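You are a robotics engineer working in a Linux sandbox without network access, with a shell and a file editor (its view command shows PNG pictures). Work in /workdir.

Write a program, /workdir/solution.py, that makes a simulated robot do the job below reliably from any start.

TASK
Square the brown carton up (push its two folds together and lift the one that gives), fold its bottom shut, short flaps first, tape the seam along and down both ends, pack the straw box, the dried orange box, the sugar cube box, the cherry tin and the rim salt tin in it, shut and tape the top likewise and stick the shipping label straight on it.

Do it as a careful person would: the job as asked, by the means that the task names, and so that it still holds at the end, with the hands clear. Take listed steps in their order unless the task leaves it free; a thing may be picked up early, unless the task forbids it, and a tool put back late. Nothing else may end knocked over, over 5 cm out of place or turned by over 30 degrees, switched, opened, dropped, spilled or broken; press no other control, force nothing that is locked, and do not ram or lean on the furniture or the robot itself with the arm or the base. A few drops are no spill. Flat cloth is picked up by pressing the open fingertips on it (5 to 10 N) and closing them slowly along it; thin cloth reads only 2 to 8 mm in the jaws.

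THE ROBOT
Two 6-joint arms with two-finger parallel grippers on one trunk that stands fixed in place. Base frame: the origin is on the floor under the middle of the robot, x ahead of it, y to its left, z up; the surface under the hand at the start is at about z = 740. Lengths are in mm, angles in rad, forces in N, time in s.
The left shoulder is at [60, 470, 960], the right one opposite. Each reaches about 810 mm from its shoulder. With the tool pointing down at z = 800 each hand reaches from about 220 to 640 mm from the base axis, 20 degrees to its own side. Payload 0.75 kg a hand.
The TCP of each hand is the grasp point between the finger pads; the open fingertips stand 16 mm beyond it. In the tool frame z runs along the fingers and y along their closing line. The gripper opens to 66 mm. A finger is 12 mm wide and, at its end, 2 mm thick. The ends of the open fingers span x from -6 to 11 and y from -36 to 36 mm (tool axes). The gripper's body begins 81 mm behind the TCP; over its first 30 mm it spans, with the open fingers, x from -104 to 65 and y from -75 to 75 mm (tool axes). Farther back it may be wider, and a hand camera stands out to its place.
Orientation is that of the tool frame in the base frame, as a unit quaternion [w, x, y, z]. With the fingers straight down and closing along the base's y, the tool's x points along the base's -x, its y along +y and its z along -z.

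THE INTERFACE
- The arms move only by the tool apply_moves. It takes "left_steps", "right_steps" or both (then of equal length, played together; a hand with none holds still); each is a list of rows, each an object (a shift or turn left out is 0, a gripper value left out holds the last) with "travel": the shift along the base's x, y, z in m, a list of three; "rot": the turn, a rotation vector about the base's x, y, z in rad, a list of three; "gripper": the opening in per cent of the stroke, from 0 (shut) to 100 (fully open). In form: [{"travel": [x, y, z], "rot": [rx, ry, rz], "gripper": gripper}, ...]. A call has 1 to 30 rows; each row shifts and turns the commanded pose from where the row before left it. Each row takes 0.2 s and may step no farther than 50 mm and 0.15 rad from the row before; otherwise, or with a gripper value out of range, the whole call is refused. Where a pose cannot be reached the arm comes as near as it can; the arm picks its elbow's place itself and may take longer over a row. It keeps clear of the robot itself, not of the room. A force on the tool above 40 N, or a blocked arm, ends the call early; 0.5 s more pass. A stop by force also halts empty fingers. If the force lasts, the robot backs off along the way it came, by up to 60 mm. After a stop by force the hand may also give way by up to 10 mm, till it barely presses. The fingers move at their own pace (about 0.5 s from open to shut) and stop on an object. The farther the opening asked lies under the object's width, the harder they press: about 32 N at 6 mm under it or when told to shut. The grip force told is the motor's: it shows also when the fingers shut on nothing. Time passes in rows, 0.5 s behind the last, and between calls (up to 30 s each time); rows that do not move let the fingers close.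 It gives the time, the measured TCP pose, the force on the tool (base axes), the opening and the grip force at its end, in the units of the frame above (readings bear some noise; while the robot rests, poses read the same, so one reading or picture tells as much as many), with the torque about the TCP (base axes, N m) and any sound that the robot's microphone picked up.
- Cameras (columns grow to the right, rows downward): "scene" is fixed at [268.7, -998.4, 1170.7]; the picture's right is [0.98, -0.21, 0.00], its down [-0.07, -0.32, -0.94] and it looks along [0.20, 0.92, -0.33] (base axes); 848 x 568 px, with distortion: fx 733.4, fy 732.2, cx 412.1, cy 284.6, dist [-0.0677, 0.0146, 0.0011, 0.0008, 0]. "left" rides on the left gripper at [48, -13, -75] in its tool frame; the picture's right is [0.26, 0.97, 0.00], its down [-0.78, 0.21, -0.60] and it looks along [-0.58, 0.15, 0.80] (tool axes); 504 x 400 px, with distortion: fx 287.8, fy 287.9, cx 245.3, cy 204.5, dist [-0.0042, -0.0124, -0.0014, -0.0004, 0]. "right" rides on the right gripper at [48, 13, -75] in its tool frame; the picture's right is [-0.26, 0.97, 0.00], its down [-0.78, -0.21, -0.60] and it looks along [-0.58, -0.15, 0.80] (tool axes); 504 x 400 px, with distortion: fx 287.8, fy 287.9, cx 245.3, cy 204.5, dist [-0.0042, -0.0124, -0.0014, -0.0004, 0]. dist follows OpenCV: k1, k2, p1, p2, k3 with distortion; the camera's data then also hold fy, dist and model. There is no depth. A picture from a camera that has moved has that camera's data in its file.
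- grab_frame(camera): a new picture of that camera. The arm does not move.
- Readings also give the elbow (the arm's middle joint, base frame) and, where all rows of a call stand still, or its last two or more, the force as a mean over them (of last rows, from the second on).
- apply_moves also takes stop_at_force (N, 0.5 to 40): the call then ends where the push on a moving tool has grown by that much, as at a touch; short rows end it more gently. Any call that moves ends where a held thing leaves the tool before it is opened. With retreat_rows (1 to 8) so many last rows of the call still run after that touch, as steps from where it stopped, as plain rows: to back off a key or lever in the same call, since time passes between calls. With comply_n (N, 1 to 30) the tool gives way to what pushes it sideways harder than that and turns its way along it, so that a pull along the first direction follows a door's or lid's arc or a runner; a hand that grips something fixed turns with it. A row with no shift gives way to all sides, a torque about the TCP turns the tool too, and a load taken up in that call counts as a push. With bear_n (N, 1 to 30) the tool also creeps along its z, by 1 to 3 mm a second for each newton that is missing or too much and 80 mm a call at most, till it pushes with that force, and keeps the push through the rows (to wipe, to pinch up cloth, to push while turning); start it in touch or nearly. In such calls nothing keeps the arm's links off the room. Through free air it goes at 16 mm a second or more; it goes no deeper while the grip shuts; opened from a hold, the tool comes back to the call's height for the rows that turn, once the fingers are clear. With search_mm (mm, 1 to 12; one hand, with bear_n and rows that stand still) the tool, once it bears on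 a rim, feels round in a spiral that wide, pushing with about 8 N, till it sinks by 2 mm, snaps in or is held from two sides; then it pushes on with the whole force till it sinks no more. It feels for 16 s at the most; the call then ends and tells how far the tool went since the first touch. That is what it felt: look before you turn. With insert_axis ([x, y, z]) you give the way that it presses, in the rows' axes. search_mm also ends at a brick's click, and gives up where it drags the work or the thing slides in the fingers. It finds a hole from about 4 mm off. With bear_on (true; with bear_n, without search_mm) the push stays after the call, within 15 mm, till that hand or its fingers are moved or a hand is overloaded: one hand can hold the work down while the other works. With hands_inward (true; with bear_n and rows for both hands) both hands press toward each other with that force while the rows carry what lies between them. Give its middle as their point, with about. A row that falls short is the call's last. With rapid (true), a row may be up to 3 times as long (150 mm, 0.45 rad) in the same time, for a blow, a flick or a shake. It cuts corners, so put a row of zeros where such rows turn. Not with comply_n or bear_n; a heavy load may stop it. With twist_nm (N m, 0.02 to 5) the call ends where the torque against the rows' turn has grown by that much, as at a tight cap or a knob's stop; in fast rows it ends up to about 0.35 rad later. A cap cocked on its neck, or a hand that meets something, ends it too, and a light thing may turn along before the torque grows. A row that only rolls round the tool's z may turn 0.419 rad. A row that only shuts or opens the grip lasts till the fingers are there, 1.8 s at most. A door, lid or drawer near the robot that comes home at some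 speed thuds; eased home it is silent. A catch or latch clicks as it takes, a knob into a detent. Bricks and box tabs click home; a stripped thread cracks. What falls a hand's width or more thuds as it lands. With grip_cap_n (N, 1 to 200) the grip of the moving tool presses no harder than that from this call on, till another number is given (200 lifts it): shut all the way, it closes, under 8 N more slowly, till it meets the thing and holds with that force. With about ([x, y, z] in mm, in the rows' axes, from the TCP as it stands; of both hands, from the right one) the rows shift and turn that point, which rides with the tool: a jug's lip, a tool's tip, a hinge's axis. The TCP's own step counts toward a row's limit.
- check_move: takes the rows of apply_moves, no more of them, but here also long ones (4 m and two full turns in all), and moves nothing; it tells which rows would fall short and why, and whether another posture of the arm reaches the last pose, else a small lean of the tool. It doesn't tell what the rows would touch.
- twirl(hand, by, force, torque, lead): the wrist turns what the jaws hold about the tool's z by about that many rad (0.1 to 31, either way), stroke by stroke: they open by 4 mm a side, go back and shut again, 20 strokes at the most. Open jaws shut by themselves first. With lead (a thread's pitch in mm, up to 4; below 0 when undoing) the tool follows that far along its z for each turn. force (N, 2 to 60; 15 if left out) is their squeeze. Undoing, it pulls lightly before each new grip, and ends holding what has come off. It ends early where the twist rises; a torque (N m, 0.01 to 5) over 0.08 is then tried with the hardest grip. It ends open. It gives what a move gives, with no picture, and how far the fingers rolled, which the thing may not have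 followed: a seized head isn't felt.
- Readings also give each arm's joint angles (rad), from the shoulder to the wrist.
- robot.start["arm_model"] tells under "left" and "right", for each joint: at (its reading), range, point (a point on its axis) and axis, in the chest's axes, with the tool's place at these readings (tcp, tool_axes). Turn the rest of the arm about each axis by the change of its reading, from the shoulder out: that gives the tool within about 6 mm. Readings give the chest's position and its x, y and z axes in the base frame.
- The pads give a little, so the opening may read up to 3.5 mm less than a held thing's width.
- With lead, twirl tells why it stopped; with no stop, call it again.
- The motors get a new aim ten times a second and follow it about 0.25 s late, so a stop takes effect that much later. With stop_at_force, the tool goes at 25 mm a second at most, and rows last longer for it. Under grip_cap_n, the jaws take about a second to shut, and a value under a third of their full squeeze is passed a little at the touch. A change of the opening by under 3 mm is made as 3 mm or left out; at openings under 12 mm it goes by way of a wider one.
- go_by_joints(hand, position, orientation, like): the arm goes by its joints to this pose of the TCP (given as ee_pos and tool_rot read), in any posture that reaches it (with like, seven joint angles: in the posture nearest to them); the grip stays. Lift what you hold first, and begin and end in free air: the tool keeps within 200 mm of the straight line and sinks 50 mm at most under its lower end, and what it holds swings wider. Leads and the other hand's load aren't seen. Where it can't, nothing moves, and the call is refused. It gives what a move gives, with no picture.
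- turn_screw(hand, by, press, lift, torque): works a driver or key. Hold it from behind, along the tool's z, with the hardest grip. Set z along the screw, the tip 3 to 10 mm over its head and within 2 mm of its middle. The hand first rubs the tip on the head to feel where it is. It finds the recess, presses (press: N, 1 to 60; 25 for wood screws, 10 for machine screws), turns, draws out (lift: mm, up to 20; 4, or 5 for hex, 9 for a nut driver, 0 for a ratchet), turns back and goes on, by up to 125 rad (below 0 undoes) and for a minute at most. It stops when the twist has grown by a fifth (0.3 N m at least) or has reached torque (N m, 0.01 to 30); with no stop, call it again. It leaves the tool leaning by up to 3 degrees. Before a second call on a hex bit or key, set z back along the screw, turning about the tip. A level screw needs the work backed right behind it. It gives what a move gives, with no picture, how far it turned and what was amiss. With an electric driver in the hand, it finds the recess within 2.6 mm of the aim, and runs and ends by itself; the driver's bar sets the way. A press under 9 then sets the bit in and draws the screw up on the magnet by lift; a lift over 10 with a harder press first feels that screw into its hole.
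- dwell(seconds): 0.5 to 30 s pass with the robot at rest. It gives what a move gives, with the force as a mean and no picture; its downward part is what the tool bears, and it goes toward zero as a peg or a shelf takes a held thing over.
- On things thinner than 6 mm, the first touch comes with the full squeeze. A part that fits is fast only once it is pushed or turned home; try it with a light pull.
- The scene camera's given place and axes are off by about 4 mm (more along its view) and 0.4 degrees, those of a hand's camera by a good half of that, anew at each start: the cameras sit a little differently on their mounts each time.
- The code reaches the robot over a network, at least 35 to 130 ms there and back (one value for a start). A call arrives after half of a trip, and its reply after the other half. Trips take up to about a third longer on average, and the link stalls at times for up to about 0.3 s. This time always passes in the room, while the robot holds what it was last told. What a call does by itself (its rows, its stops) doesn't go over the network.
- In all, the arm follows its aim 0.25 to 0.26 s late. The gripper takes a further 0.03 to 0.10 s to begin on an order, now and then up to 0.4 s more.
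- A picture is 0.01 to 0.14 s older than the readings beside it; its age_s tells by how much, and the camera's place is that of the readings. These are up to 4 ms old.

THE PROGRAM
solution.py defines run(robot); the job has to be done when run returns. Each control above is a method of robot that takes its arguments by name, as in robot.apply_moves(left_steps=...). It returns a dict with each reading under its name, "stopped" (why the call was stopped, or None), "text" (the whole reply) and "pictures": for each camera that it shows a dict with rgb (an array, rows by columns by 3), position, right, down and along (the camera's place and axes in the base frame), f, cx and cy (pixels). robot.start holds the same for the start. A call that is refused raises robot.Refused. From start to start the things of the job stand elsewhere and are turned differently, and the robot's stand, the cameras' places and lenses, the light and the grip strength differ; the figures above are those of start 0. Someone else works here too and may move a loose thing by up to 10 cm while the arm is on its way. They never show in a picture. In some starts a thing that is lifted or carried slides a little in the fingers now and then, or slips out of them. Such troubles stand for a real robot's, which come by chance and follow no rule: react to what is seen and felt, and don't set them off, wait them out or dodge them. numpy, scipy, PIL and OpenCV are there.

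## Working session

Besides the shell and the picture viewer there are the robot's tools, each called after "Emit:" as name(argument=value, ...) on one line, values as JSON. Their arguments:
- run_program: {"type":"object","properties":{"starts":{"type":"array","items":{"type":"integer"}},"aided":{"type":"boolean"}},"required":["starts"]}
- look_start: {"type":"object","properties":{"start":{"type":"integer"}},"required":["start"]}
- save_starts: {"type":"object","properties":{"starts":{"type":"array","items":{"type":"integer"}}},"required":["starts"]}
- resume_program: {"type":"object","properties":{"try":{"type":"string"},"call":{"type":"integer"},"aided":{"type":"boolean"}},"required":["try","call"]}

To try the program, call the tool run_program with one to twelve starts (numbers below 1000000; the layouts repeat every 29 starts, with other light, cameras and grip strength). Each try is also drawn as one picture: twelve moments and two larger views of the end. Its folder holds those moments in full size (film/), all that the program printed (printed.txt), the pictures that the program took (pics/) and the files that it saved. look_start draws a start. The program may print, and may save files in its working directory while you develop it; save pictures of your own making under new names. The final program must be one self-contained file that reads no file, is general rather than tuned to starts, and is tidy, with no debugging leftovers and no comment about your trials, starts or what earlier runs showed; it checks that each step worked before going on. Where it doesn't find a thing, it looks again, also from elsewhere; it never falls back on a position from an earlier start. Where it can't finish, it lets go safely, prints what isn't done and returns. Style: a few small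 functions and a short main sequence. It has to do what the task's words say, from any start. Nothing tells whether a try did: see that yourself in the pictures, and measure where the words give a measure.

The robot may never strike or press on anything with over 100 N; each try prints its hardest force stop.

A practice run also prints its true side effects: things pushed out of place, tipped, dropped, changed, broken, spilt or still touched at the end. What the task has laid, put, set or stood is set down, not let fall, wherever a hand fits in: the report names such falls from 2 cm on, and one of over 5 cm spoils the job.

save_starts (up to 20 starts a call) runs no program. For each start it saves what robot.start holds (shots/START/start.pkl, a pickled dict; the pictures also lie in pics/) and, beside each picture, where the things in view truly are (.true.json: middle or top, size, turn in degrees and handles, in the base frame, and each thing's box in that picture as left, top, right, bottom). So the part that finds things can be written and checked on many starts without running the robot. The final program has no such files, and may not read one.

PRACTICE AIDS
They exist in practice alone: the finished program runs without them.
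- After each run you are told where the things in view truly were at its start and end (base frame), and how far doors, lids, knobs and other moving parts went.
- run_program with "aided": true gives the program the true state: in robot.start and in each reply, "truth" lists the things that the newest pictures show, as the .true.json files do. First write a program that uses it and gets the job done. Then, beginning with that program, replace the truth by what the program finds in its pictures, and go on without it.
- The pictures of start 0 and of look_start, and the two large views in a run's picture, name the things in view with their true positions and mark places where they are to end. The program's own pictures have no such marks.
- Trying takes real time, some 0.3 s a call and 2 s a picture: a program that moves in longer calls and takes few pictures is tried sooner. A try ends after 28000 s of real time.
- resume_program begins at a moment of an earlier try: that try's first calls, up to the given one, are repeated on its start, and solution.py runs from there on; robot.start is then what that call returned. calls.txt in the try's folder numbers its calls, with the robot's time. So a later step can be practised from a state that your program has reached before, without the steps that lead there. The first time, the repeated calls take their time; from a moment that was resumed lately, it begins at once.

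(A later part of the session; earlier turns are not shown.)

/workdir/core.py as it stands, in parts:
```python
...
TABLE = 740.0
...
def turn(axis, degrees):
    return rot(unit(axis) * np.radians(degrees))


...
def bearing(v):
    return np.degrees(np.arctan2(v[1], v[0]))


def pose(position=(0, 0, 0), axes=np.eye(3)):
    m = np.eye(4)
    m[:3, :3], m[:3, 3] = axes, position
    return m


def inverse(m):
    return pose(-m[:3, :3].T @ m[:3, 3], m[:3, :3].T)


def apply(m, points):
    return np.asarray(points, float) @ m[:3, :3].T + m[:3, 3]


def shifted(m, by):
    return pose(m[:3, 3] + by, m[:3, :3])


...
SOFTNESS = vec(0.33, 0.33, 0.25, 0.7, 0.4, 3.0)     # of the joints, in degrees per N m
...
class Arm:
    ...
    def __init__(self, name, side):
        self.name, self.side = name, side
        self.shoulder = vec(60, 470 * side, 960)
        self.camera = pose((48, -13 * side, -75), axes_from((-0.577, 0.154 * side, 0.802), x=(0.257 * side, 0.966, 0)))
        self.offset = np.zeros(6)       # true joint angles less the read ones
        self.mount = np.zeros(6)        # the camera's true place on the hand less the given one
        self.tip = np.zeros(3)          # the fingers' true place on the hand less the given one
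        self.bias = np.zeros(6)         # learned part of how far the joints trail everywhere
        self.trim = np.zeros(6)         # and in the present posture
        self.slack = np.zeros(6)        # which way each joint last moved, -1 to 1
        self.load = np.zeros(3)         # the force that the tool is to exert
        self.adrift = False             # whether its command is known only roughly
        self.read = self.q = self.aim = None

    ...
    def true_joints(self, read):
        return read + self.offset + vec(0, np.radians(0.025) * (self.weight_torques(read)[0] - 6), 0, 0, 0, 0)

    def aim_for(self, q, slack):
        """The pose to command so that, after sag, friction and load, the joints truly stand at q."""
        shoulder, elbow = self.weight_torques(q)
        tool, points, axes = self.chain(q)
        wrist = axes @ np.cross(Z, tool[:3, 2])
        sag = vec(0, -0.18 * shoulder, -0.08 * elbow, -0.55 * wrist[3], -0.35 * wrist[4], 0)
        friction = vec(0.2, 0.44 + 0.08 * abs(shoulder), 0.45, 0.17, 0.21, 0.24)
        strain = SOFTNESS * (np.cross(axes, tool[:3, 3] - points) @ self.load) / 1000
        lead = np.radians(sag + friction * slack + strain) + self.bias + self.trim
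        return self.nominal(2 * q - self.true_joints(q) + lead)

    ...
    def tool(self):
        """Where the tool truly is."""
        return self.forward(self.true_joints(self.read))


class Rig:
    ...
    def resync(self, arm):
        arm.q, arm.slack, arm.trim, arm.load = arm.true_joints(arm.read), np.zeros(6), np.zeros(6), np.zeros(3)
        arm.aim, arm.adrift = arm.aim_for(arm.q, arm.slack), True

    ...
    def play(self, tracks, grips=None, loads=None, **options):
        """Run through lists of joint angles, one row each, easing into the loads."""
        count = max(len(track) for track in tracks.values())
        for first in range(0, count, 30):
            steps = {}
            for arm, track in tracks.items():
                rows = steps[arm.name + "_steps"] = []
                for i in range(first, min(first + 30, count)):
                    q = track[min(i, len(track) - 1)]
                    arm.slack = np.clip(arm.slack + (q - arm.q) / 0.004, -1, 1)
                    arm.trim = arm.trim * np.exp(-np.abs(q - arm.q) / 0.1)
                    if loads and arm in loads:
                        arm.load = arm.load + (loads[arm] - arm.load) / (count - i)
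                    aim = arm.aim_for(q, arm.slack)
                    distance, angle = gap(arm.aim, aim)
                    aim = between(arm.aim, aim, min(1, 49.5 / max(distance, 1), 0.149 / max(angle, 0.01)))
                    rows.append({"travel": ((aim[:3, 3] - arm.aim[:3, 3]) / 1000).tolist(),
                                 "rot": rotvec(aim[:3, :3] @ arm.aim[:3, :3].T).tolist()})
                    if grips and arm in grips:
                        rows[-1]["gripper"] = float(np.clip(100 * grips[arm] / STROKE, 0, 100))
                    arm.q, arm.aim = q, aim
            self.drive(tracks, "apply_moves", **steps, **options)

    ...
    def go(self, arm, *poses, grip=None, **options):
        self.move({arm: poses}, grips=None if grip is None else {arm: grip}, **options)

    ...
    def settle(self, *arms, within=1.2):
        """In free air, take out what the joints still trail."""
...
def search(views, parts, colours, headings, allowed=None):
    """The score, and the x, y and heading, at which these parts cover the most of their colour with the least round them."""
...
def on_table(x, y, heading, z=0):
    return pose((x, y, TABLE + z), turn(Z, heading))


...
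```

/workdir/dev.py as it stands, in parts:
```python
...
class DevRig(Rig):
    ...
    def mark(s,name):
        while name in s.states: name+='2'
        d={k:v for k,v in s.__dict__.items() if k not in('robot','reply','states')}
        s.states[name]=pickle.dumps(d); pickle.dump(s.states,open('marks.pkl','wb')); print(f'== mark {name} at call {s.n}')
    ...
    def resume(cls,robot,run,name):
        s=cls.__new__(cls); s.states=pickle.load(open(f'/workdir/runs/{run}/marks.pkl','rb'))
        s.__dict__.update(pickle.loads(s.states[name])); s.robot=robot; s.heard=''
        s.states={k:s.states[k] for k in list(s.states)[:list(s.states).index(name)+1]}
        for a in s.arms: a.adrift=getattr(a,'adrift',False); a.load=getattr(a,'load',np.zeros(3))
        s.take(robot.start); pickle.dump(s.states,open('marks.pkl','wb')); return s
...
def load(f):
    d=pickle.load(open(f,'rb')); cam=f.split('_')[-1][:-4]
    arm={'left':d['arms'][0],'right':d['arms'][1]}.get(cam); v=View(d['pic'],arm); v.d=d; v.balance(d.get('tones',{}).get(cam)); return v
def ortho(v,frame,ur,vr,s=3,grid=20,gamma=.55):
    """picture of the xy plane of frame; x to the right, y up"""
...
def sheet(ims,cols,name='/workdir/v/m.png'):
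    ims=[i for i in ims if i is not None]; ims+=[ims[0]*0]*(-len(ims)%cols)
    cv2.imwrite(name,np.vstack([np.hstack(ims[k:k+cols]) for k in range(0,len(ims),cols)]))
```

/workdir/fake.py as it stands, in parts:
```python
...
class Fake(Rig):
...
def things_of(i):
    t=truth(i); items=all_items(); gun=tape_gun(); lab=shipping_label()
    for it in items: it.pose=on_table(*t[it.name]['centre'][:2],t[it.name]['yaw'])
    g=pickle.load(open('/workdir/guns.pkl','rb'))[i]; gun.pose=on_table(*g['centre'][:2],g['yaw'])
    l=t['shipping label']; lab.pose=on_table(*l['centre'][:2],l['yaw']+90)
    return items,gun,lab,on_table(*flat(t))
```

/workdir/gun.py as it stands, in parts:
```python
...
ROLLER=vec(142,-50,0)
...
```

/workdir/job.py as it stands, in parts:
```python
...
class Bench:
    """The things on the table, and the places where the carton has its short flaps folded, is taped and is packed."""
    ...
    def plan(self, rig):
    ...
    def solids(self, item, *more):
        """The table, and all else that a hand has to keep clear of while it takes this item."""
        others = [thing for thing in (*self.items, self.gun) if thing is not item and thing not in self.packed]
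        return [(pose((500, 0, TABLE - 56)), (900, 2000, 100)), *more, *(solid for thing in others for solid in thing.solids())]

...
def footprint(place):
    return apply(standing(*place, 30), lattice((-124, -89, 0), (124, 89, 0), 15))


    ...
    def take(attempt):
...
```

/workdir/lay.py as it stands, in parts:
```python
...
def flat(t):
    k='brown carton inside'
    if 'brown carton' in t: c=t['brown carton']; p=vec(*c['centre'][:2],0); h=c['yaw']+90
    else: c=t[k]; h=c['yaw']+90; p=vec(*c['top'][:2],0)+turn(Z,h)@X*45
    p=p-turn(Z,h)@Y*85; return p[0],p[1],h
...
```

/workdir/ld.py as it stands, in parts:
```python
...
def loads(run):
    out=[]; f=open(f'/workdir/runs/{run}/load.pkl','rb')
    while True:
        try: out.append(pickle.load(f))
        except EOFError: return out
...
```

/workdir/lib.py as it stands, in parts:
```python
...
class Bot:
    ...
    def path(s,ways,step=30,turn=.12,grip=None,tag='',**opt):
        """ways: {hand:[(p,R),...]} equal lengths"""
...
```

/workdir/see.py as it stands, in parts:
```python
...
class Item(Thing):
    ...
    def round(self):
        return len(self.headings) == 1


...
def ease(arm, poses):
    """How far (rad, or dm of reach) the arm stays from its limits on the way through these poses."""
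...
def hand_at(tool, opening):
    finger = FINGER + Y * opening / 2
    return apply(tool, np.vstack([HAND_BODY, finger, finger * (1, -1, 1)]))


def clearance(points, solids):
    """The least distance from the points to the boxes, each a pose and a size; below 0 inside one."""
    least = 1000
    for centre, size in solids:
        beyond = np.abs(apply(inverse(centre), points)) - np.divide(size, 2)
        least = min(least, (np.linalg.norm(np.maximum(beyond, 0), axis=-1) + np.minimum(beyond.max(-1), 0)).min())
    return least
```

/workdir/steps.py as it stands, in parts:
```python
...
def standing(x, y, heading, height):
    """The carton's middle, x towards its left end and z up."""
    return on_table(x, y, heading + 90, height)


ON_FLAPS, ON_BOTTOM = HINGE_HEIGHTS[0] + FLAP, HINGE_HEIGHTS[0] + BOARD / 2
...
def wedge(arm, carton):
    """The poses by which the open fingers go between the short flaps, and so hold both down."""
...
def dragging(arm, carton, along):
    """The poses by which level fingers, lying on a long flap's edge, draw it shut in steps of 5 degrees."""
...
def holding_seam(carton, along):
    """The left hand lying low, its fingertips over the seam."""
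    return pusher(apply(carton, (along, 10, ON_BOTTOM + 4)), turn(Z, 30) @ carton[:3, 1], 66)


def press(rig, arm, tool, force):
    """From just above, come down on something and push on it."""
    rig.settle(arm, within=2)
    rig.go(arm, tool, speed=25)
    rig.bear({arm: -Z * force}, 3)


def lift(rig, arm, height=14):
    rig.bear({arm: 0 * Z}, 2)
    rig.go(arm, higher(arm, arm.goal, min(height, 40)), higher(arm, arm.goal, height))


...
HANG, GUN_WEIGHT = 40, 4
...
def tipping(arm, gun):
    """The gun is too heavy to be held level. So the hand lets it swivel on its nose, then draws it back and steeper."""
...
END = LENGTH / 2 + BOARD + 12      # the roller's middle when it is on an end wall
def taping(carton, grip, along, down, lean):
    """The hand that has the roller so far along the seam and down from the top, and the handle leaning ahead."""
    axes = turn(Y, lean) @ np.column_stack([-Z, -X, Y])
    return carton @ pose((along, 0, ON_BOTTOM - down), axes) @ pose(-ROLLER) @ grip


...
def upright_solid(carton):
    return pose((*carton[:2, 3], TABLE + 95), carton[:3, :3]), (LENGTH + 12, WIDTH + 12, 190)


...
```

```bash
cd /workdir; cat > t23.py <<'E'
from fake import *
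from job import *
g=Fake(0); L,R=g.arms
G=pose((-52,-16,-4),turn(Y,-45)@turn(X,180))
def stroke(c,beta):
    grip=pose((-52,-16,-4),turn(Y,-beta)@turn(X,180)); clear=min(55,c[2,3]+ON_BOTTOM-TABLE-135)
    return [taping(c,grip,*s) for s in [(-END-22,clear,14),(-END-16,55,10),(-END,8,12),(-108,-12,16),(-60,-12,20),(0,-12,28),(110,-12,52),(END+10,26,55),(END,68,55),(END+22,58,40),(END+20,-35,38)]]
import functools
@functools.cache
def reach(x,y,h):
    r=1;f=1
    for z in(ON_FLAPS,ON_BOTTOM):
        c=standing(x,y,h,z)
        for beta in(40,50): r=min(r,ease(R,stroke(c,beta)))
        f=min(f,ease(R,wedge(R,c)),ease(L,dragging(L,c,90)),ease(R,dragging(R,c,-40)),ease(L,[holding_seam(c,50)]))
    return r,f
if __name__=='__main__':
  for x in(340,375,410,445,470):
    for y in(-70,-40,-10,20):
        print(x,y,' '.join('%d:%5.2f/%5.2f'%(h,*reach(x,y,h)) for h in(45,52,60,68,76,85)))
  for i in range(29):
    b=Bench.__new__(Bench); b.items,b.gun,b.label,b.flat=things_of(i); b.plan(g)
    hand=np.vstack([hand_at(t,46) for t in tipping(R,b.gun.pose)])
    print(i,np.round(b.flat[:2,3]),np.round(b.gun.pose[:2,3]),round(bearing(b.gun.pose[:3,0])),np.round(b.taping),round(clearance(hand,[upright_solid(standing(*b.taping,0))])),end=' |\n' if i%2 else ' | ')
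E
OMP_NUM_THREADS=1 python3 t23.py
```

```text
340 -70 45:-1.00/ 0.36 52: 0.08/ 0.45 60: 0.26/ 0.50 68: 0.25/ 0.37 76: 0.20/ 0.24 85: 0.14/ 0.02
340 -40 45:-1.00/ 0.30 52:-1.00/ 0.40 60: 0.23/ 0.52 68: 0.27/ 0.42 76: 0.23/ 0.26 85: 0.15/-1.00
340 -10 45:-1.00/ 0.47 52:-1.00/ 0.34 60:-1.00/ 0.47 68: 0.30/ 0.47 76: 0.27/ 0.30 85: 0.17/-1.00
340 20 45:-1.00/ 0.43 52:-1.00/ 0.43 60:-1.00/ 0.42 68: 0.14/ 0.47 76: 0.28/ 0.34 85: 0.08/-1.00
375 -70 45:-1.00/ 0.38 52: 0.10/ 0.48 60: 0.28/ 0.54 68: 0.27/ 0.39 76: 0.17/ 0.27 85:-1.00/-1.00
375 -40 45:-1.00/ 0.32 52:-1.00/ 0.42 60: 0.26/ 0.55 68: 0.28/ 0.44 76: 0.20/ 0.32 85: 0.17/ 0.01
375 -10 45:-1.00/ 0.34 52:-1.00/ 0.37 60:-1.00/ 0.50 68: 0.31/ 0.50 76: 0.23/ 0.38 85: 0.03/ 0.06
375 20 45:-1.00/ 0.30 52:-1.00/ 0.31 60:-1.00/ 0.31 68: 0.18/ 0.44 76: 0.07/ 0.43 85:-1.00/ 0.12
410 -70 45:-1.00/ 0.39 52: 0.11/ 0.48 60: 0.28/ 0.52 68: 0.23/ 0.42 76: 0.16/ 0.28 85:-1.00/ 0.11
410 -40 45:-1.00/ 0.34 52:-1.00/ 0.45 60: 0.28/ 0.55 68: 0.28/ 0.47 76: 0.15/ 0.34 85:-1.00/ 0.16
410 -10 45:-1.00/ 0.35 52:-1.00/ 0.35 60:-1.00/ 0.35 68: 0.18/ 0.33 76:-1.00/ 0.39 85:-1.00/ 0.21
410 20 45:-1.00/ 0.13 52:-1.00/ 0.14 60:-1.00/ 0.29 68:-1.00/ 0.38 76:-1.00/ 0.34 85:-1.00/ 0.26
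445 -70 45:-1.00/ 0.36 52: 0.10/ 0.42 60: 0.31/ 0.46 68: 0.21/ 0.46 76: 0.03/ 0.30 85:-1.00/ 0.16
445 -40 45:-1.00/ 0.36 52:-1.00/ 0.36 60: 0.26/ 0.34 68: 0.08/ 0.32 76:-1.00/ 0.36 85:-1.00/ 0.22
445 -10 45:-1.00/ 0.16 52:-1.00/ 0.24 60:-1.00/ 0.39 68:-1.00/ 0.34 76:-1.00/ 0.33 85:-1.00/ 0.23
445 20 45:-1.00/-1.00 52:-1.00/-1.00 60:-1.00/ 0.15 68:-1.00/ 0.27 76:-1.00/ 0.27 85:-1.00/ 0.16
470 -70 45:-1.00/ 0.30 52: 0.08/ 0.36 60: 0.21/ 0.37 68: 0.03/ 0.34 76:-1.00/ 0.32 85:-1.00/ 0.16
470 -40 45:-1.00/ 0.23 52:-1.00/ 0.37 60: 0.08/ 0.36 68:-1.00/ 0.38 76:-1.00/ 0.31 85:-1.00/ 0.20
470 -10 45:-1.00/-1.00 52:-1.00/ 0.13 60:-1.00/ 0.28 68:-1.00/ 0.34 76:-1.00/ 0.26 85:-1.00/ 0.13
470 20 45:-1.00/-1.00 52:-1.00/-1.00 60:-1.00/ 0.04 68:-1.00/ 0.14 76:-1.00/ 0.19 85:-1.00/ 0.04
0 [475. -50.] [ 520. -372.] 8 [415. -70.  60.] 107 | 1 [458.  40.] [ 598. -224.] 1 [410. -70.  60.] 7 |
2 [475.   0.] [ 515. -309.] 8 [415. -70.  60.] 44 | 3 [425.   0.] [ 477. -300.] 5 [410. -70.  60.] 35 |
4 [466. -99.] [ 620. -344.] 1 [410. -70.  60.] 95 | 5 [378.  64.] [ 502. -225.] -4 [375. -55.  60.] -24 |
6 [ 421. -137.] [ 535. -384.] -4 [410. -70.  60.] 107 | 7 [375.   0.] [ 412. -307.] -1 [410. -70.  60.] 67 |
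8 [425.   0.] [ 478. -329.] -5 [410. -70.  60.] 59 | 9 [525. 100.] [ 572. -217.] -5 [445. -55.  60.] -32 |
10 [425.   0.] [ 480. -339.] -4 [410. -70.  60.] 69 | 11 [396. -64.] [ 460. -327.] 5 [410. -70.  60.] 66 |
12 [ 461. -132.] [ 545. -430.] -8 [410. -70.  60.] 146 | 13 [443. -10.] [ 546. -356.] -9 [410. -70.  60.] 72 |
14 [475. -50.] [ 521. -394.] 5 [415. -70.  60.] 126 | 15 [475. -50.] [ 523. -360.] 6 [415. -70.  60.] 94 |
16 [391. -27.] [ 473. -301.] 3 [410. -70.  60.] 36 | 17 [422.  30.] [ 521. -253.] -18 [410. -70.  60.] -28 |
18 [475. -50.] [ 513. -351.] -8 [415. -70.  60.] 75 | 19 [ 375. -100.] [ 422. -417.] 6 [410. -70.  60.] 170 |
20 [475. -50.] [ 514. -364.] 7 [415. -70.  60.] 99 | 21 [404. -31.] [ 517. -278.] -13 [410. -70.  60.] -2 |
22 [383. -20.] [ 471. -299.] 12 [410. -70.  60.] 40 | 23 [434. -36.] [ 526. -333.] -8 [410. -70.  60.] 55 |
24 [397.  30.] [ 438. -246.] 17 [375. -35.  60.] 28 | 25 [435.  43.] [ 572. -259.] -6 [410. -70.  60.] 12 |
26 [384. -67.] [ 506. -348.] -2 [410. -70.  60.] 76 | 27 [425.   0.] [ 470. -298.] 5 [410. -70.  60.] 35 |
28 [385. -13.] [ 424. -312.] -7 [410. -70.  60.] 63 | 
```

```bash
cd /workdir; cat > t24.py <<'E'
from t23 import *
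for i in (1,5,9,17,21,24,25,16,3,27):
    b=Bench.__new__(Bench); b.items,b.gun,b.label,b.flat=things_of(i); b.plan(g)
    hand=np.vstack([hand_at(t,46) for t in tipping(R,b.gun.pose)])
    x0=np.clip(410, b.flat[0, 3] - 60, b.flat[0, 3] + 40); out=[]
    for x in x0-vec(-20,0,20,35):
      for y in range(-70,31,10):
        for h in(58,61,64,67,70,73):
            c=clearance(hand,[upright_solid(standing(x,y,h,0))]); f=clearance(footprint((x,y,h)), b.gun.solids())
            if c>-5 and f>15: r=reach(x,y,h); out.append((round(min(c/150,r[0],r[1],.25),2),round(x),y,h,round(c),round(r[0],2)))
    print(i,round(b.flat[0,3]),sorted(out,reverse=True)[:4])
E
OMP_NUM_THREADS=1 python3 t24.py | sed 's/np.float64//g'; cat lay.py | head -30; python3 - <<'E'
import json,glob
for i in (5,9,1,17):
    t=json.load(open(glob.glob(f'/workdir/shots/{i}/pics/*scene.true.json')[0]))
    print(i,[ (k['name']) for k in (t if isinstance(t,list) else t['things'])][:30])
E
```

```text
1 458 [(0.25, 390, 0, 67, 51, (0.28)), (0.25, 390, -10, 70, 42, (0.27)), (0.25, 390, -10, 67, 45, (0.32)), (0.25, 390, -20, 67, 40, (0.31))]
5 378 [(0.25, 375, 10, 70, 45, (0.25)), ((0.25), 375, 0, 73, 40, (0.25)), ((0.24), 375, 0, 70, 35, (0.31)), ((0.22), 390, 10, 67, 41, (0.22))]
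9 525 [((0.08), 430, 0, 64, 16, (0.08)), ((0.07), 430, -10, 67, 11, (0.07)), ((0.04), 430, -10, 64, 6, (0.13)), ((0.04), 430, -20, 70, 6, (0.05))]
17 422 [(0.25, 390, 0, 67, 41, (0.28)), (0.25, 390, -10, 70, 38, (0.27)), (0.25, 375, 10, 70, 53, (0.25)), ((0.25), 375, 0, 73, 49, (0.25))]
21 404 [((0.25), 430, -30, 61, 43, (0.25)), (0.25, 430, -40, 64, 38, (0.28)), (0.25, 410, -20, 67, 59, (0.25)), (0.25, 410, -20, 64, 53, (0.32))]
24 397 [(0.25, 410, -20, 67, 67, (0.25)), (0.25, 410, -20, 64, 63, (0.32)), (0.25, 390, 0, 67, 78, (0.28)), (0.25, 390, -10, 70, 74, (0.27))]
25 435 [(0.25, 390, 0, 67, 63, (0.28)), (0.25, 390, -10, 70, 55, (0.27)), (0.25, 390, -10, 67, 54, (0.32)), ((0.25), 390, -20, 73, 47, (0.25))]
16 391 [((0.25), 430, -30, 61, 82, (0.25)), (0.25, 430, -40, 64, 80, (0.28)), (0.25, 430, -40, 61, 74, (0.33)), (0.25, 430, -50, 67, 76, (0.26))]
3 425 [((0.25), 430, -30, 61, 81, (0.25)), (0.25, 430, -40, 64, 79, (0.28)), (0.25, 430, -40, 61, 72, (0.33)), (0.25, 430, -50, 67, 75, (0.26))]
27 425 [((0.25), 430, -30, 61, 82, (0.25)), (0.25, 430, -40, 64, 79, (0.28)), (0.25, 430, -40, 61, 73, (0.33)), (0.25, 430, -50, 67, 75, (0.26))]
from dev import *
import json,glob
def truth(i):
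    t={}
    for f in glob.glob(f'/workdir/shots/{i}/pics/*.true.json'):
        for x in json.load(open(f))['things']: t[x['name']]=x
    return t
def flat(t):
    k='brown carton inside'
    if 'brown carton' in t: c=t['brown carton']; p=vec(*c['centre'][:2],0); h=c['yaw']+90
    else: c=t[k]; h=c['yaw']+90; p=vec(*c['top'][:2],0)+turn(Z,h)@X*45
    p=p-turn(Z,h)@Y*85; return p[0],p[1],h
if __name__=='__main__':
  W=np.full((5*330,6*330,3),255,np.uint8)
  for i in range(29):
    t=truth(i); x,y,h=flat(t); im=W[(i//6)*330:(i//6+1)*330,(i%6)*330:(i%6+1)*330]
    px=lambda p:np.round(np.stack([165-p[...,1]/4.4,300-(p[...,0]-100)/3.2*.727-60],-1)).astype(np.int32)
    def rect(x,y,h,a,b,col): cv2.polylines(im,[px(apply(on_table(x,y,h),[(-a/2,-b/2,0),(a/2,-b/2,0),(a/2,b/2,0),(-a/2,b/2,0)]))],True,col,1)
    rect(x,y,h,274,410,(0,90,160)); rect(100,0,0,164,1400,(90,90,90))
    for k,v in t.items():
        if 'carton' not in k and 'size' in v and 'centre' in v: rect(*v['centre'][:2],v['yaw'],*v['size'][:2],(0,0,255) if 'gun' in k else (200,0,0) if 'label' in k else (0,130,0))
    cv2.circle(im,tuple(px(vec(450,0,0))),2,(0,0,0),-1); cv2.putText(im,f'{i}: {x:.0f},{y:.0f},{h:.0f}',(5,40),0,.55,(0,0,0),1)
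  cv2.imwrite('v/lay.png',np.vstack([W[r*330+20:r*330+240] for r in range(5)]))
5 ['brown carton', 'straw box', 'brown carton inside', 'dried orange box', 'sugar cube box', 'cherry tin', 'rim salt tin', 'shipping label', 'brown carton back bottom flap', 'brown carton front bottom flap', 'brown carton left bottom flap', 'brown carton back wall', 'brown carton right bottom flap', 'brown carton left wall', 'brown carton right wall', 'brown carton back top flap']
9 ['brown carton', 'straw box', 'brown carton inside', 'dried orange box', 'sugar cube box', 'cherry tin', 'rim salt tin', 'shipping label', 'brown carton back bottom flap', 'brown carton right bottom flap', 'brown carton front bottom flap', 'brown carton back wall', 'brown carton left bottom flap', 'brown carton left wall', 'brown carton back top flap', 'red tape gun']
1 ['brown carton', 'straw box', 'brown carton inside', 'dried orange box', 'sugar cube box', 'cherry tin', 'rim salt tin', 'shipping label', 'brown carton back bottom flap', 'brown carton front bottom flap', 'brown carton right bottom flap', 'brown carton left bottom flap', 'brown carton back wall', 'brown carton left wall', 'brown carton right wall', 'brown carton left top flap']
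17 ['brown carton', 'straw box', 'brown carton inside', 'dried orange box', 'sugar cube box', 'cherry tin', 'rim salt tin', 'shipping label', 'brown carton back wall', 'brown carton back bottom flap', 'brown carton right bottom flap', 'brown carton back top flap', 'brown carton front bottom flap', 'brown carton left bottom flap', 'brown carton left wall', 'brown carton front top flap']
```

```bash
cd /workdir; for s in 41 45 52; do grep -E "^#[0-9]+ to \[ ?(110|137|136   16|136  16|136  68|136   68|156|-60) |in hand" runs/094_start$s/log.txt | cut -c1-170 | sed -E 's/#[0-9]+  front//; s/in \[[^]]*\] [-0-9.]+//; s/\.0([],])/\1/g'; echo; done; ls runs/094_start41 | grep -c png
```

```text
in hand (array([-50.04, -16.49,  -5.07,   0.35,  42.02]), np.float64(0.3891891891891892))
#243 to [-60 -12  20] beta 44 roller -77 -11 across -3 psi 22 F -2 9 e [-2.  1.  1.] #243  =
#249 to [110 -12  52] beta 44 roller 93 -12 across 0 psi 56 F -9 -2 e [ 1. -0. -9.] #249  =
#250 to [137  16  55] beta 43 roller 131 8 across -3 psi 56 F 8 5 e [7. 1. 5.]  [352, -135, 876] -34.0 90  kB=90 fB=90 lB=9
#251 to [136  16  55] beta 42 roller 132 9 across -5 psi 54 F 16 4 e [ 4. -0.  9.] #251  =
#252 to [136  68  55] beta 39 roller 109 12 across 2 psi 64 F 16 15 e [ 0. -2. 30.]  [375, -149, 876] -31.0 90  kB=90 fB=90
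#253 to [156 -35  38] beta 41 roller 153 -33 across 4 psi 36 F 0 -8 e [ 1. -0.  3.] #253  =
in hand (array([-49.45, -16.26,  -4.89,   0.57,  41.52]), np.float64(0.4098360655737705))
#490 to [-60 -12  20] beta 42 roller -68 -10 across 2 psi 21 F -3 5 e [ 0. -1. -3.] #490  =
#496 to [110 -12  52] beta 42 roller 98 -12 across 4 psi 55 F -7 -1 e [ 0. -1. -9.]  [363, -142, 792] 147.0 90  kB=90 kT=90
#497 to [137  16  55] beta 42 roller 136 14 across -0 psi 54 F 2 -0 e [ 3. -1.  1.] #497  =
#498 to [136  16  55] beta 42 roller 135 22 across -1 psi 52 F 9 -2 e [-4. -2. -1.] #498  =
#499 to [136  68  55] beta 42 roller 134 73 across -1 psi 51 F 8 1 e [-7. -2.  2.] #499  =
#500 to [156 -35  38] beta 42 roller 158 -33 across -2 psi 36 F 0 -10 e [ 2. -2.  0.] #500  =

in hand (array([-48.9 , -16.8 ,  -6.51,   0.58,  42.66]), np.float64(0.41935483870967744))
#299 to [-60 -12  20] beta 44 roller -69 -10 across -1 psi 21 F -3 9 e [-3.  0. -0.] #299  =
#305 to [110 -12  52] beta 44 roller 100 -11 across 4 psi 55 F -9 -3 e [ 0.  0. -9.] #305  =
#306 to [137  16  55] beta 45 roller 137 14 across -0 psi 54 F 2 0 e [1. 1. 4.] #306  =
#307 to [136  16  55] beta 43 roller 136 23 across 3 psi 51 F 10 -1 e [-7. -3.  1.] #307  =
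#308 to [136  68  55] beta 44 roller 136 72 across 3 psi 50 F 8 1 e [-9. -2.  7.] #308  =
#309 to [156 -35  38] beta 43 roller 162 -29 across 4 psi 35 F 0 -11 e [ 0.  0. -2.] #309  =

in hand (array([-51.88, -17.2 , -10.98,   0.23,  47.32]), np.float64(0.39805825242718446))
#306 to [-60 -12  20] beta 46 roller -78 -10 across 8 psi 21 F -2 6 e [-2. -0.  1.]  [355, -145, 876] -34.0 90  kB=90 fB=90
#312 to [110 -12  52] beta 47 roller 85 -12 across 7 psi 57 F -10 -4 e [  1.  -0. -12.]  [356, -144, 876] -34.0 90  kB=90 f
#313 to [137  16  55] beta 46 roller 127 10 across 2 psi 56 F 10 5 e [5. 0. 5.]  [356, -144, 876] -34.0 90  kB=90 kT=1 fB=9
#314 to [136  16  55] beta 44 roller 124 8 across 7 psi 56 F 21 6 e [ 3. -1.  8.]  [354, -146, 876] -34.0 90  kB=90 fB=90 l
#315 to [136  68  55] beta 42 roller 107 12 across 8 psi 65 F 18 17 e [ 2. -2. 33.]  [374, -156, 876] -32.0 90  kB=90 fB=90
#316 to [156 -35  38] beta 45 roller 158 -28 across 12 psi 33 F -10 -12 e [-1.  2.  3.]  [374, -157, 876] -32.0 90  kB=90 f
in hand (array([-50.88, -17.1 ,  -5.57,   0.44,  48.72]), np.float64(0.415))
#557 to [-60 -12  20] beta 50 roller -80 -11 across 3 psi 22 F -2 5 e [-3.  0. -0.] #557  =
#563 to [110 -12  52] beta 50 roller 86 -12 across 4 psi 57 F -10 -2 e [ -1.   2. -10.]  [363, -151, 792] 146.0 90  kB=90 k
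#564 to [137  16  55] beta 50 roller 127 14 across -2 psi 55 F 3 -1 e [2. 1. 4.] #564  =
#565 to [136  16  55] beta 50 roller 128 27 across -4 psi 50 F 9 -2 e [-8. -3.  2.] #565  =
#566 to [136  68  55] beta 50 roller 127 80 across -2 psi 49 F 7 1 e [-10.  -2.   5.] #566  =
#567 to [156 -35  38] beta 51 roller 160 -25 across -5 psi 32 F 0 -10 e [-0. -0.  0.] #567  =

88
```

```bash
cd /workdir; cat > tv.py <<'E'
# tv.py run_start... : ortho views of the end walls and the seam after each taping
from dev import *
from steps import *
import glob,re
rows=[]
for r in sys.argv[1:]:
    L=open(f'runs/{r}/log.txt').read().split('\n'); ims=[]
    for i,l in enumerate(L):
        if l.startswith('== mark taped'):
            m=re.match(r'#(\d+) located \[\s*(\S+)\s+(\S+)\s+([\d.]+)\s*\] (\S+)',L[i-1]); n=int(m[1]); C=standing(float(m[2]),float(m[3]),float(m[5]),float(m[4])-TABLE)
            fs=[f for f in sorted(glob.glob(f'runs/{r}/p_*.pkl')) if n-3<=int(re.search(r'p_(\d+)',f)[1])<=n]
            V={f.split('_')[-1][:-4]:load(f) for f in fs}
            def o(v,fr,ur,vr): return ortho(v,C@fr,ur,vr,s=1.6,grid=1000)
            a=o(V['left'],pose((123.6,0,ON_BOTTOM),np.column_stack([Y,Z,X])),(-50,50),(-100,10))
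            b=o(V['right'],pose((-123.6,0,ON_BOTTOM),np.column_stack([-Y,Z,-X])),(-50,50),(-100,10))
            c=o(V['left'],pose((0,0,ON_BOTTOM)),(-130,130),(-55,55))
            cv2.putText(c,r[-2:],(5,170),0,.6,(255,255,255),2); ims.append(np.hstack([b,c,a]))
    rows+=ims
sheet(rows,2)
E
python3 tv.py 094_start29 094_start41 094_start48 094_start52 094_start45 094_start56
```

```text
(no output)
```

View /workdir/v/m.png

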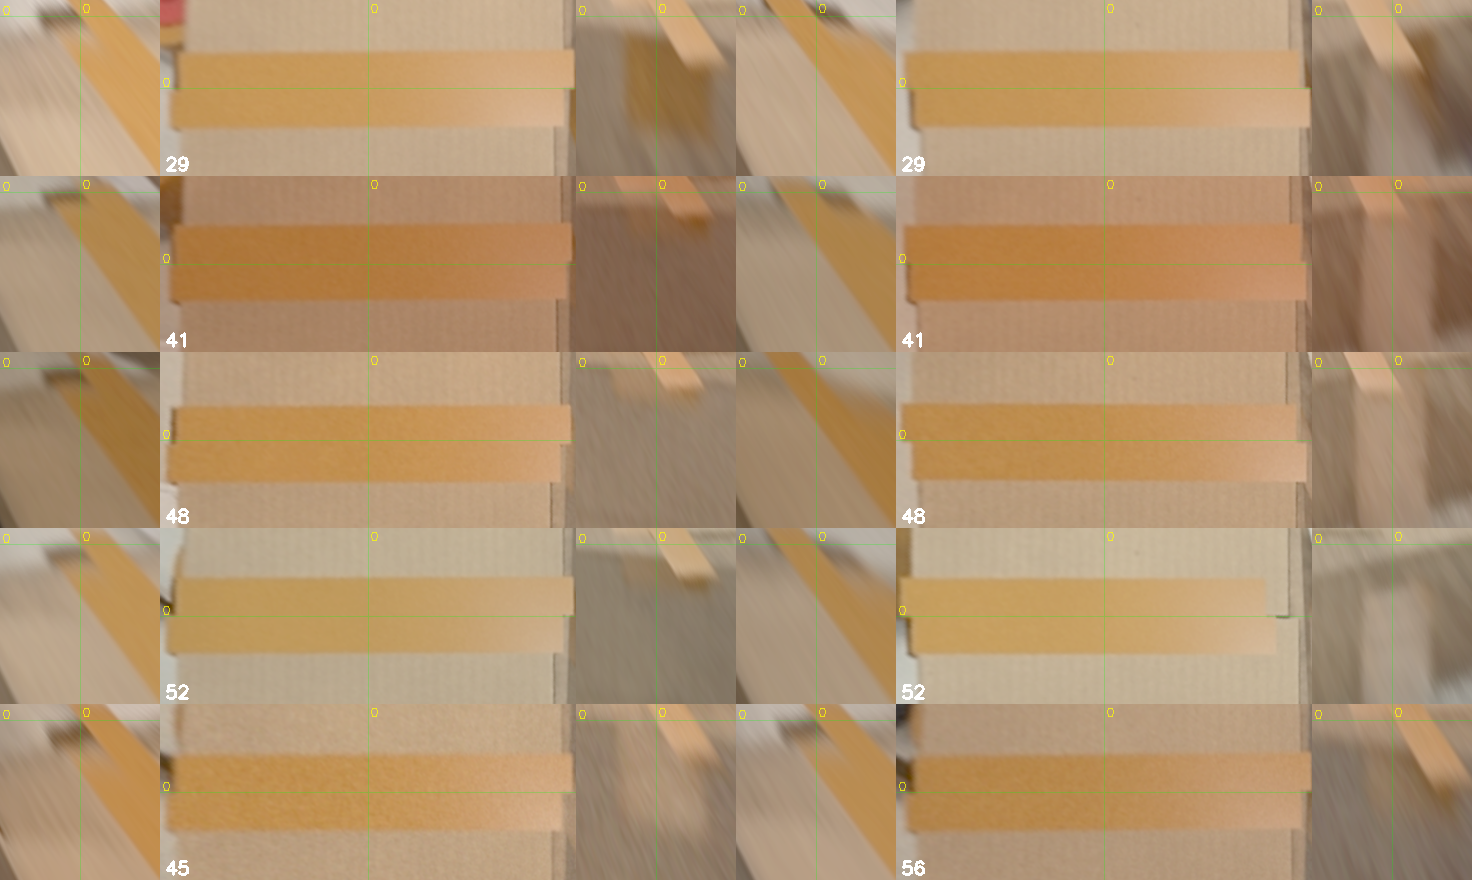

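```bash
cd /workdir; grep -n "tape g seen" runs/094_start41/log.txt runs/094_start29/log.txt | cut -c1-170; cat > t25.py <<'E'
from dev import *
from steps import *
import glob,re
ims=[]
for r in ('094_start29','094_start41','094_start45'):
    l=[l for l in open(f'runs/{r}/log.txt') if 'tape g seen' in l][1]
    n=int(l.split()[0][1:]); e=[float(v) for v in re.search(r'est \[([^\]]*)\]',l)[1].split()]
    v=load(f'runs/{r}/p_{n:03d}_right.pkl')
    ims.append(ortho(v,on_table(*e,56),(60,170),(-75,25),s=4.5,grid=10))
sheet(ims,3)
E
python3 t25.py
```

```text
runs/094_start41/log.txt:7:#63 tape g seen true [542.0, -404.0, 769.0] -7.0 tilt 0  est [ 543.8 -403.2   -6.9] score 0.87 m 1.00
runs/094_start41/log.txt:75:#219 tape g seen true [542.0, -404.0, 769.0] -7.0 tilt 0 STALE est [ 543.6 -403.2   -6.9] score 0.87 m 1.00
runs/094_start41/log.txt:190:#465 tape g seen true [555.0, -413.0, 769.0] -15.0 tilt 0 STALE est [ 555.9 -411.6  -14.8] score 0.89 m 1.00
runs/094_start29/log.txt:7:#67 tape g seen true [514.0, -363.0, 769.0] 5.0 tilt 0  est [ 517.2 -365.6    5.1] score 0.90 m 0.96
runs/094_start29/log.txt:82:#249 tape g seen true [514.0, -363.0, 769.0] 5.0 tilt 0 STALE est [ 517.5 -366.2    5.1] score 0.89 m 0.96
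runs/094_start29/log.txt:197:#517 tape g seen true [517.0, -369.0, 769.0] -6.0 tilt 0 STALE est [ 520.6 -372.4   -5.7] score 0.89 m 0.97
```

View /workdir/v/m.png

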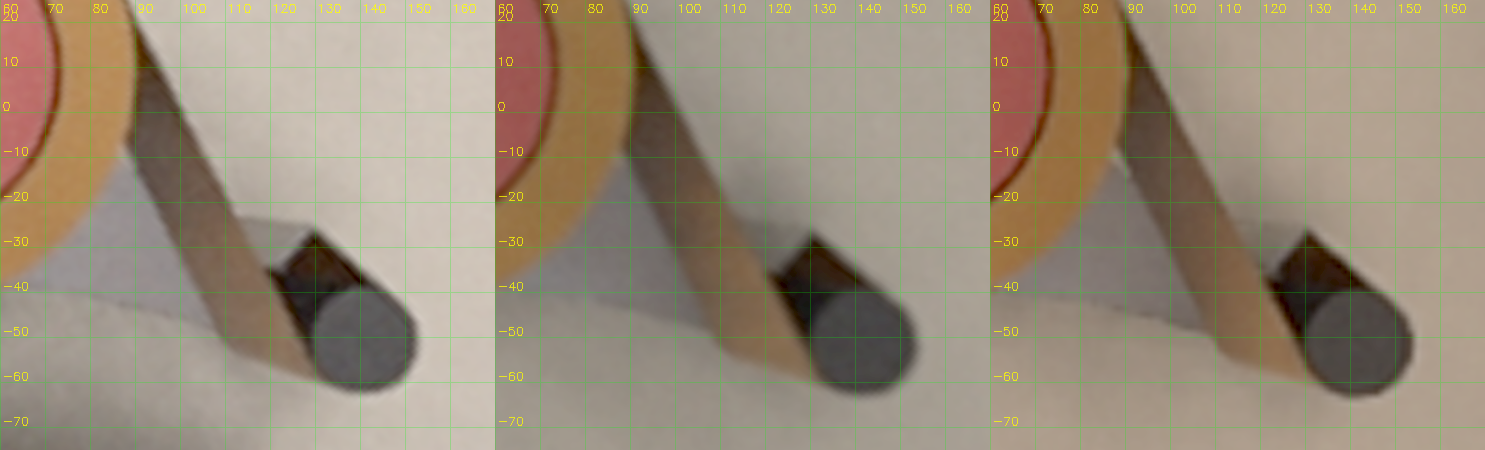

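```bash
cd /workdir; for f in core see steps job; do cp $f.py ${f}_094.py; done
python3 - <<'E'
import re
s=open('core.py').read()
s=s.replace("""        self.load = np.zeros(3)         # the force that the tool is to exert
""","""        self.load = np.zeros(6)         # the force that the tool is to exert, and the moment about its TCP
""")
s=s.replace("strain = SOFTNESS * (np.cross(axes, tool[:3, 3] - points) @ self.load) / 1000","strain = SOFTNESS * (np.c_[np.cross(axes, tool[:3, 3] - points), axes] @ self.load) / 1000")
s=s.replace("arm.true_joints(arm.read), np.zeros(6), np.zeros(6), np.zeros(3)","arm.true_joints(arm.read), np.zeros(6), np.zeros(6), np.zeros(6)")
s=s.replace("arm.load = arm.load + (loads[arm] - arm.load) / (count - i)","arm.load = arm.load + (np.pad(loads[arm], (0, 6 - len(loads[arm]))) - arm.load) / (count - i)")
open('core.py','w').write(s)
s=open('dev.py').read()
s=s.replace("a.load=getattr(a,'load',np.zeros(3))","a.load=np.pad(a.load,(0,6-len(a.load)))")
open('dev.py','w').write(s)
E
grep -n "== mark gun\|in hand" runs/094_start41/log.txt runs/094_start52/log.txt | cut -c1-160
cat > solution.py <<'E'
import sys; sys.path.insert(0,'/workdir')
from gun import *
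from job import *
def run(robot):
    rig=DevRig.resume(robot,'094_start41','gun'); b=rig.mem['bench']; carton=b.carton; left,right=rig.arms; ahead=carton[:3,0]
    x=rig.dbg[0]; grip=pose(x[:3], turn(Z, x[3]) @ turn(Y, -x[4]) @ turn(X, 180))
    def roll(stages, push=0 * Z, speed=50):
        way=[taping(carton, grip, *stage) for stage in stages]
        lever=apply(way[-1]@inverse(grip),ROLLER)-way[-1][:3,3]
        rig.go(right, *way, speed=speed, loads={right: np.r_[push + Z * GUN_WEIGHT,np.cross(lever,push)]})
        rig.tp(carton, stages[-1])
    hanging, clear = right.goal, min(55, carton[2, 3] + ON_BOTTOM - TABLE - 135)
    rig.go(right, shifted(taping(carton, grip, -END - 25, clear, 14), carton[:3, 1] * 140))
    roll([(-END - 22, clear, 14), (-END - 16, 55, 10)], speed=120)
    rig.settle(right)
    roll([(-END, 55, 10)], speed=30)
    roll([(-END, 55, 10)] * 4, ahead * 7)
    roll([(-END, 8, 12)], ahead * 7)
    roll([(-END, -12, 14), (-END + 12, -18, 15), (-108, -15, 16)])
    roll([(-108, -12, 16)] * 3, -Z * 7)
    roll([(-60, -12, 20)], -Z * 7)
    lift(rig, left)
    aside = shifted(holding_seam(carton, 20), carton[:3, 1] * -65)
    rig.go(left, shifted(aside, Z * 14))
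    press(rig, left, aside, 12)
    roll([(0, -12, 28), (110, -12, 52)], -Z * 7, 60)
    rig.mark('end')
    roll([(116,-12,54)],-Z*7)
    roll([(120,-18,55),(END+10,-10,55)])
    for d in (0,5,10,15,20,26):
        roll([(END+10,d,55)])
        roll([(END,d,55)]*4,-ahead*5)
        roll([(END+10,d,55)]*2)
    roll([(END,26,55)]*4,-ahead*6)
    roll([(END,15,55)],-ahead*6)
    roll([(END,40,55)],-ahead*6)
    roll([(END,68,55)],-ahead*6)
E
```

```text
runs/094_start41/log.txt:80:in hand (array([-50.04, -16.49,  -5.07,   0.35,  42.02]), np.float64(0.3891891891891892))
runs/094_start41/log.txt:81:== mark gun at call 232
runs/094_start41/log.txt:195:in hand (array([-49.45, -16.26,  -4.89,   0.57,  41.52]), np.float64(0.4098360655737705))
runs/094_start41/log.txt:196:== mark gun2 at call 481
runs/094_start52/log.txt:101:in hand (array([-51.88, -17.2 , -10.98,   0.23,  47.32]), np.float64(0.39805825242718446))
runs/094_start52/log.txt:102:== mark gun at call 290
runs/094_start52/log.txt:218:in hand (array([-50.88, -17.1 ,  -5.57,   0.44,  48.72]), np.float64(0.415))
runs/094_start52/log.txt:219:== mark gun2 at call 541
```

Emit:
resume_program(try="094_start41", call=232, aided=true)

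```text
start 41: the program ran to its end; ended at 508 s after 41 calls; force stops 0; side effects: kit carton back bottom is still touched; kit gun is still touched; kit gun does not stay where it was left; picture: runs/095_start41/film.png
truly, at the start (base frame, mm): brown carton middle [483.0, -50.0, 742.0], turned -105.0 degrees; straw box middle [305.0, 193.0, 753.0], turned -84.0 degrees; brown carton inside top [440.0, -39.0, 828.0], turned -105.0 degrees; dried orange box middle [647.0, 265.0, 757.0], turned 161.0 degrees; sugar cube box middle [479.0, 191.0, 755.0], turned 87.0 degrees; cherry tin middle [422.0, 322.0, 760.0], turned 55.0 degrees; rim salt tin middle [537.0, 365.0, 754.0], turned -148.0 degrees; shipping label middle [386.0, -570.0, 815.0], turned -115.0 degrees; brown carton back bottom flap middle [349.0, -190.0, 752.0], turned to 0.0 degrees (shut 90.0, open 0.0); brown carton front bottom flap middle [392.0, -26.0, 742.0], turned to 0.0 degrees (shut 90.0, open 0.0); brown carton left bottom flap middle [405.0, 7.0, 749.0], turned to 0.0 degrees (shut 90.0, open 0.0); brown carton right bottom flap middle [344.0, -225.0, 745.0], turned to -0.0 degrees (shut 90.0, open 0.0); brown carton back wall middle [440.0, -214.0, 752.0], turned to 178.0 degrees (shut 90.0, open 0.0); brown carton left wall middle [492.0, -16.0, 749.0], turned to 2.0 degrees (shut 90.0, open 0.0); brown carton back top flap middle [531.0, -238.0, 752.0], turned to 0.0 degrees (shut 90.0, open 0.0); brown carton front top flap middle [574.0, -74.0, 742.0], turned to 0.0 degrees (shut 90.0, open 0.0)
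truly, at the end (base frame, mm): straw box middle [363.0, 260.0, 753.0], turned 119.0 degrees; brown carton inside top [400.0, -63.0, 921.0], turned -34.0 degrees; dried orange box middle [647.0, 265.0, 757.0], turned 161.0 degrees; sugar cube box middle [479.0, 191.0, 755.0], turned 87.0 degrees; cherry tin middle [422.0, 322.0, 760.0], turned 55.0 degrees; rim salt tin middle [537.0, 365.0, 754.0], turned -148.0 degrees; shipping label middle [386.0, -570.0, 815.0], turned -115.0 degrees; brown carton back bottom flap middle [427.0, -29.0, 927.0], turned to 90.3 degrees (shut 90.0, open 0.0); brown carton back wall middle [451.0, 7.0, 876.0], turned to 91.3 degrees (shut 90.0, open 0.0); red tape gun middle [224.0, 55.0, 984.0], turned -34.0 degrees; brown carton left bottom flap middle [336.0, -21.0, 923.0], turned to 90.0 degrees (shut 90.0, open 0.0); brown carton front bottom flap middle [376.0, -99.0, 927.0], turned to 90.2 degrees (shut 90.0, open 0.0); brown carton left wall middle [300.0, 4.0, 876.0], turned to 88.7 degrees (shut 90.0, open 0.0); brown carton back top flap middle [451.0, 7.0, 783.0], turned to 0.5 degrees (shut 90.0, open 0.0); brown carton left top flap middle [300.0, 4.0, 786.0], turned to -0.0 degrees (shut 90.0, open 0.0); leaflet middle [767.0, -53.0, 873.0], turned -90.0 degrees
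truly, parts that move: brown carton back bottom flap turns from 90 (shut) to 0 (open) degrees: 0 at the start, 0 to 90.3 on the way, 90.3 at the end; brown carton front bottom flap turns from 90 (shut) to 0 (open) degrees: 0 at the start, -0.8 to 90.3 on the way, 90.2 at the end; brown carton left bottom flap turns from 90 (shut) to 0 (open) degrees: 0 at the start, 0 to 124.6 on the way, 90 at the end; brown carton right bottom flap turns from 90 (shut) to 0 (open) degrees: -0 at the start, -0 to 127.9 on the way, 90 at the end; brown carton back wall turns from 90 (shut) to 0 (open) degrees: 178 at the start, 45 to 178 on the way, 91.3 at the end; brown carton left wall turns from 90 (shut) to 0 (open) degrees: 2 at the start, 2 to 135 on the way, 88.7 at the end; brown carton back top flap turns from 90 (shut) to 0 (open) degrees: 0 at the start, -4.7 to 3.5 on the way, 0.5 at the end; brown carton front top flap turns from 90 (shut) to 0 (open) degrees: 0 at the start, 0 to 4.4 on the way, 4.4 at the end
== mark end at call 249
  #250 >> ['heard: rip']
#250 to [116 -12  54] beta 44 roller 105 -11 across -2 psi 55 F -8 -0 e [ 1. -1. -3.] #250  =
#251 to [146 -10  55] beta 44 roller 140 -9 across -2 psi 54 F -9 -6 e [2. 1. 3.] #251  =
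#252 to [146   0  55] beta 44 roller 140 -1 across -2 psi 54 F 2 0 e [2. 1. 4.] #252  =
  #253 >> ['heard: rip']
#253 to [136   0  55] beta 44 roller 132 5 across -3 psi 53 F 13 -4 e [0. 0. 2.] #253  =
#254 to [146   0  55] beta 43 roller 143 3 across -2 psi 53 F -9 -6 e [1. 1. 4.] #254  =
#255 to [146   5  55] beta 43 roller 143 10 across 0 psi 52 F 1 -1 e [1. 2. 2.] #255  =
#256 to [136   5  55] beta 43 roller 132 13 across -0 psi 52 F 17 -3 e [-2. -0.  0.] #256  front [351.0, -136.0, 876.0] -34.0 90 in [400.0, -64.0, 921.0] -34.0 kB=90 fB=90 lB=90 lw=88.7 rB=90
#257 to [146   5  55] beta 44 roller 144 9 across -2 psi 52 F -11 -6 e [1. 0. 4.] #257  =
#258 to [146  10  55] beta 43 roller 145 15 across 1 psi 52 F 2 0 e [2. 1. 3.] #258  =
#259 to [136  10  55] beta 43 roller 132 19 across -0 psi 52 F 13 -6 e [-1.  0. -1.] #259  =
#260 to [146  10  55] beta 43 roller 144 14 across -2 psi 52 F -10 -6 e [1. 1. 4.] #260  =
#261 to [146  15  55] beta 43 roller 146 20 across 1 psi 51 F 1 -0 e [1. 1. 4.] #261  =
#262 to [136  15  55] beta 43 roller 134 25 across -1 psi 51 F 15 -4 e [-1. -1. -1.] #262  front [352.0, -135.0, 876.0] -34.0 90 in [400.0, -63.0, 921.0] -34.0 kB=90 fB=90 lB=90 lw=88.7 rB=90
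#263 to [146  15  55] beta 43 roller 145 19 across -0 psi 52 F -10 -6 e [ 1. -0.  4.] #263  =
#264 to [146  20  55] beta 43 roller 145 25 across 0 psi 51 F 2 0 e [1. 1. 4.] #264  =
  #265 >> ['heard: rip']
#265 to [136  20  55] beta 43 roller 132 29 across 1 psi 52 F 8 -7 e [-1. -1. -0.] #265  =
#266 to [146  20  55] beta 43 roller 145 24 across -1 psi 52 F -11 -7 e [ 1. -0.  5.] #266  =
#267 to [146  26  55] beta 43 roller 146 30 across -1 psi 51 F 2 -1 e [2. 1. 5.] #267  =
#268 to [136  26  55] beta 43 roller 133 35 across -1 psi 51 F 13 -4 e [-2. -1. -1.] #268  =
#269 to [146  26  55] beta 43 roller 145 30 across -0 psi 52 F -10 -7 e [1. 0. 3.] #269  =
#270 to [136  26  55] beta 43 roller 134 36 across -1 psi 51 F 14 -4 e [-2. -1. -1.] #270  =
#271 to [136  15  55] beta 42 roller 134 29 across 1 psi 50 F 5 -11 e [-4. -2. -3.] #271  =
  #272 >> ['heard: rip']
#272 to [136  40  55] beta 43 roller 133 44 across -1 psi 51 F 6 0 e [-5. -2.  6.] #272  =
#273 to [136  68  55] beta 43 roller 132 74 across 0 psi 51 F 6 1 e [-4. -2.  4.] #273  =
```

```bash
cd /workdir; cat > merge.py <<'E'
"""core + see + steps + job -> final.py, without the development hooks"""
import ast,re,sys
HOOKS={'angles','show','snap','gun','tp','item','where','mark','lab'}
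def debug(node):
    if isinstance(node,ast.Assign):
        t=ast.unparse(node.targets[0]); return t.endswith('.dbg') or t.startswith('rig.mem')
    if isinstance(node,ast.Expr) and isinstance(node.value,ast.Call):
        f=node.value.func
        if isinstance(f,ast.Attribute) and ast.unparse(f.value)=='rig' and f.attr in HOOKS: return True
        if isinstance(f,ast.Name) and f.id=='print': return not ast.unparse(node.value.args[0]).lstrip('f').startswith(("'Trying","\"Trying","'The carton","\"Stopped","'Stopped"))
    return False
def strip(src):
    lines=src.split('\n')
    for n in sorted((n for n in ast.walk(ast.parse(src)) if debug(n)),key=lambda n:(-n.lineno,-n.col_offset)):
        assert n.lineno==n.end_lineno; l=lines[n.lineno-1]; a,b=l[:n.col_offset],l[n.end_col_offset:]
        lines[n.lineno-1]=(a.rstrip().rstrip(';')+b if a.strip() else a+b.lstrip('; ') if b.strip() else None)
    return '\n'.join(l for l in lines if l is not None)
imports,body=set(),[]
for f in 'core see steps job'.split():
    out=[]
    for l in strip(open(f+'.py').read()).split('\n'):
        if re.match(r'(import|from) ',l):
            if '*' not in l: imports.add(l)
        else: out.append(l)
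    body.append('\n'.join(out).strip('\n'))
std=sorted(l for l in imports if not re.search('cv2|numpy|scipy',l)); ext=sorted((l for l in imports if l not in std),key=lambda l:(l[0]=='f',l))
open('final.py','w').write(open('head.txt').read()+'\n'.join(std)+'\n\n'+'\n'.join(ext)+'\n\n'+'\n\n\n'.join(body)+'\n')
src=open('final.py').read(); compile(src,'final.py','exec')
print(len(src.split('\n')),'lines; longest',max(map(len,src.split('\n'))),'; semicolons:',[l.strip()[:60] for l in src.split('\n') if re.search(r'\); ',l)])
E
cat > head.txt <<'E'
"""Erect a flat carton, tape its bottom, pack five things in it, tape its top and stick a label on it.

The arms are soft and their readings are off, so they are first calibrated on pictures of the flat carton, and every
move is aimed beyond its goal by what sag, friction and load will take. Lengths are in mm, forces in N, and angles in
degrees unless they are the joints'.
"""
E
python3 merge.py; grep -n "print(" final.py; python3 -m pyflakes final.py 2>/dev/null | head
```

```text
1960 lines; longest 136 ; semicolons: []
31:            print(f"Trying again, as {trouble}.")
1592:            return min(20, clearance(footprint(place), self.gun.solids()))
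1614:def footprint(place):
1955:        print("The carton is packed, taped and labelled.")
1957:        print(f"Stopped, as {trouble}. Not done: {'; '.join(name for name, _ in to_do)}.")
```

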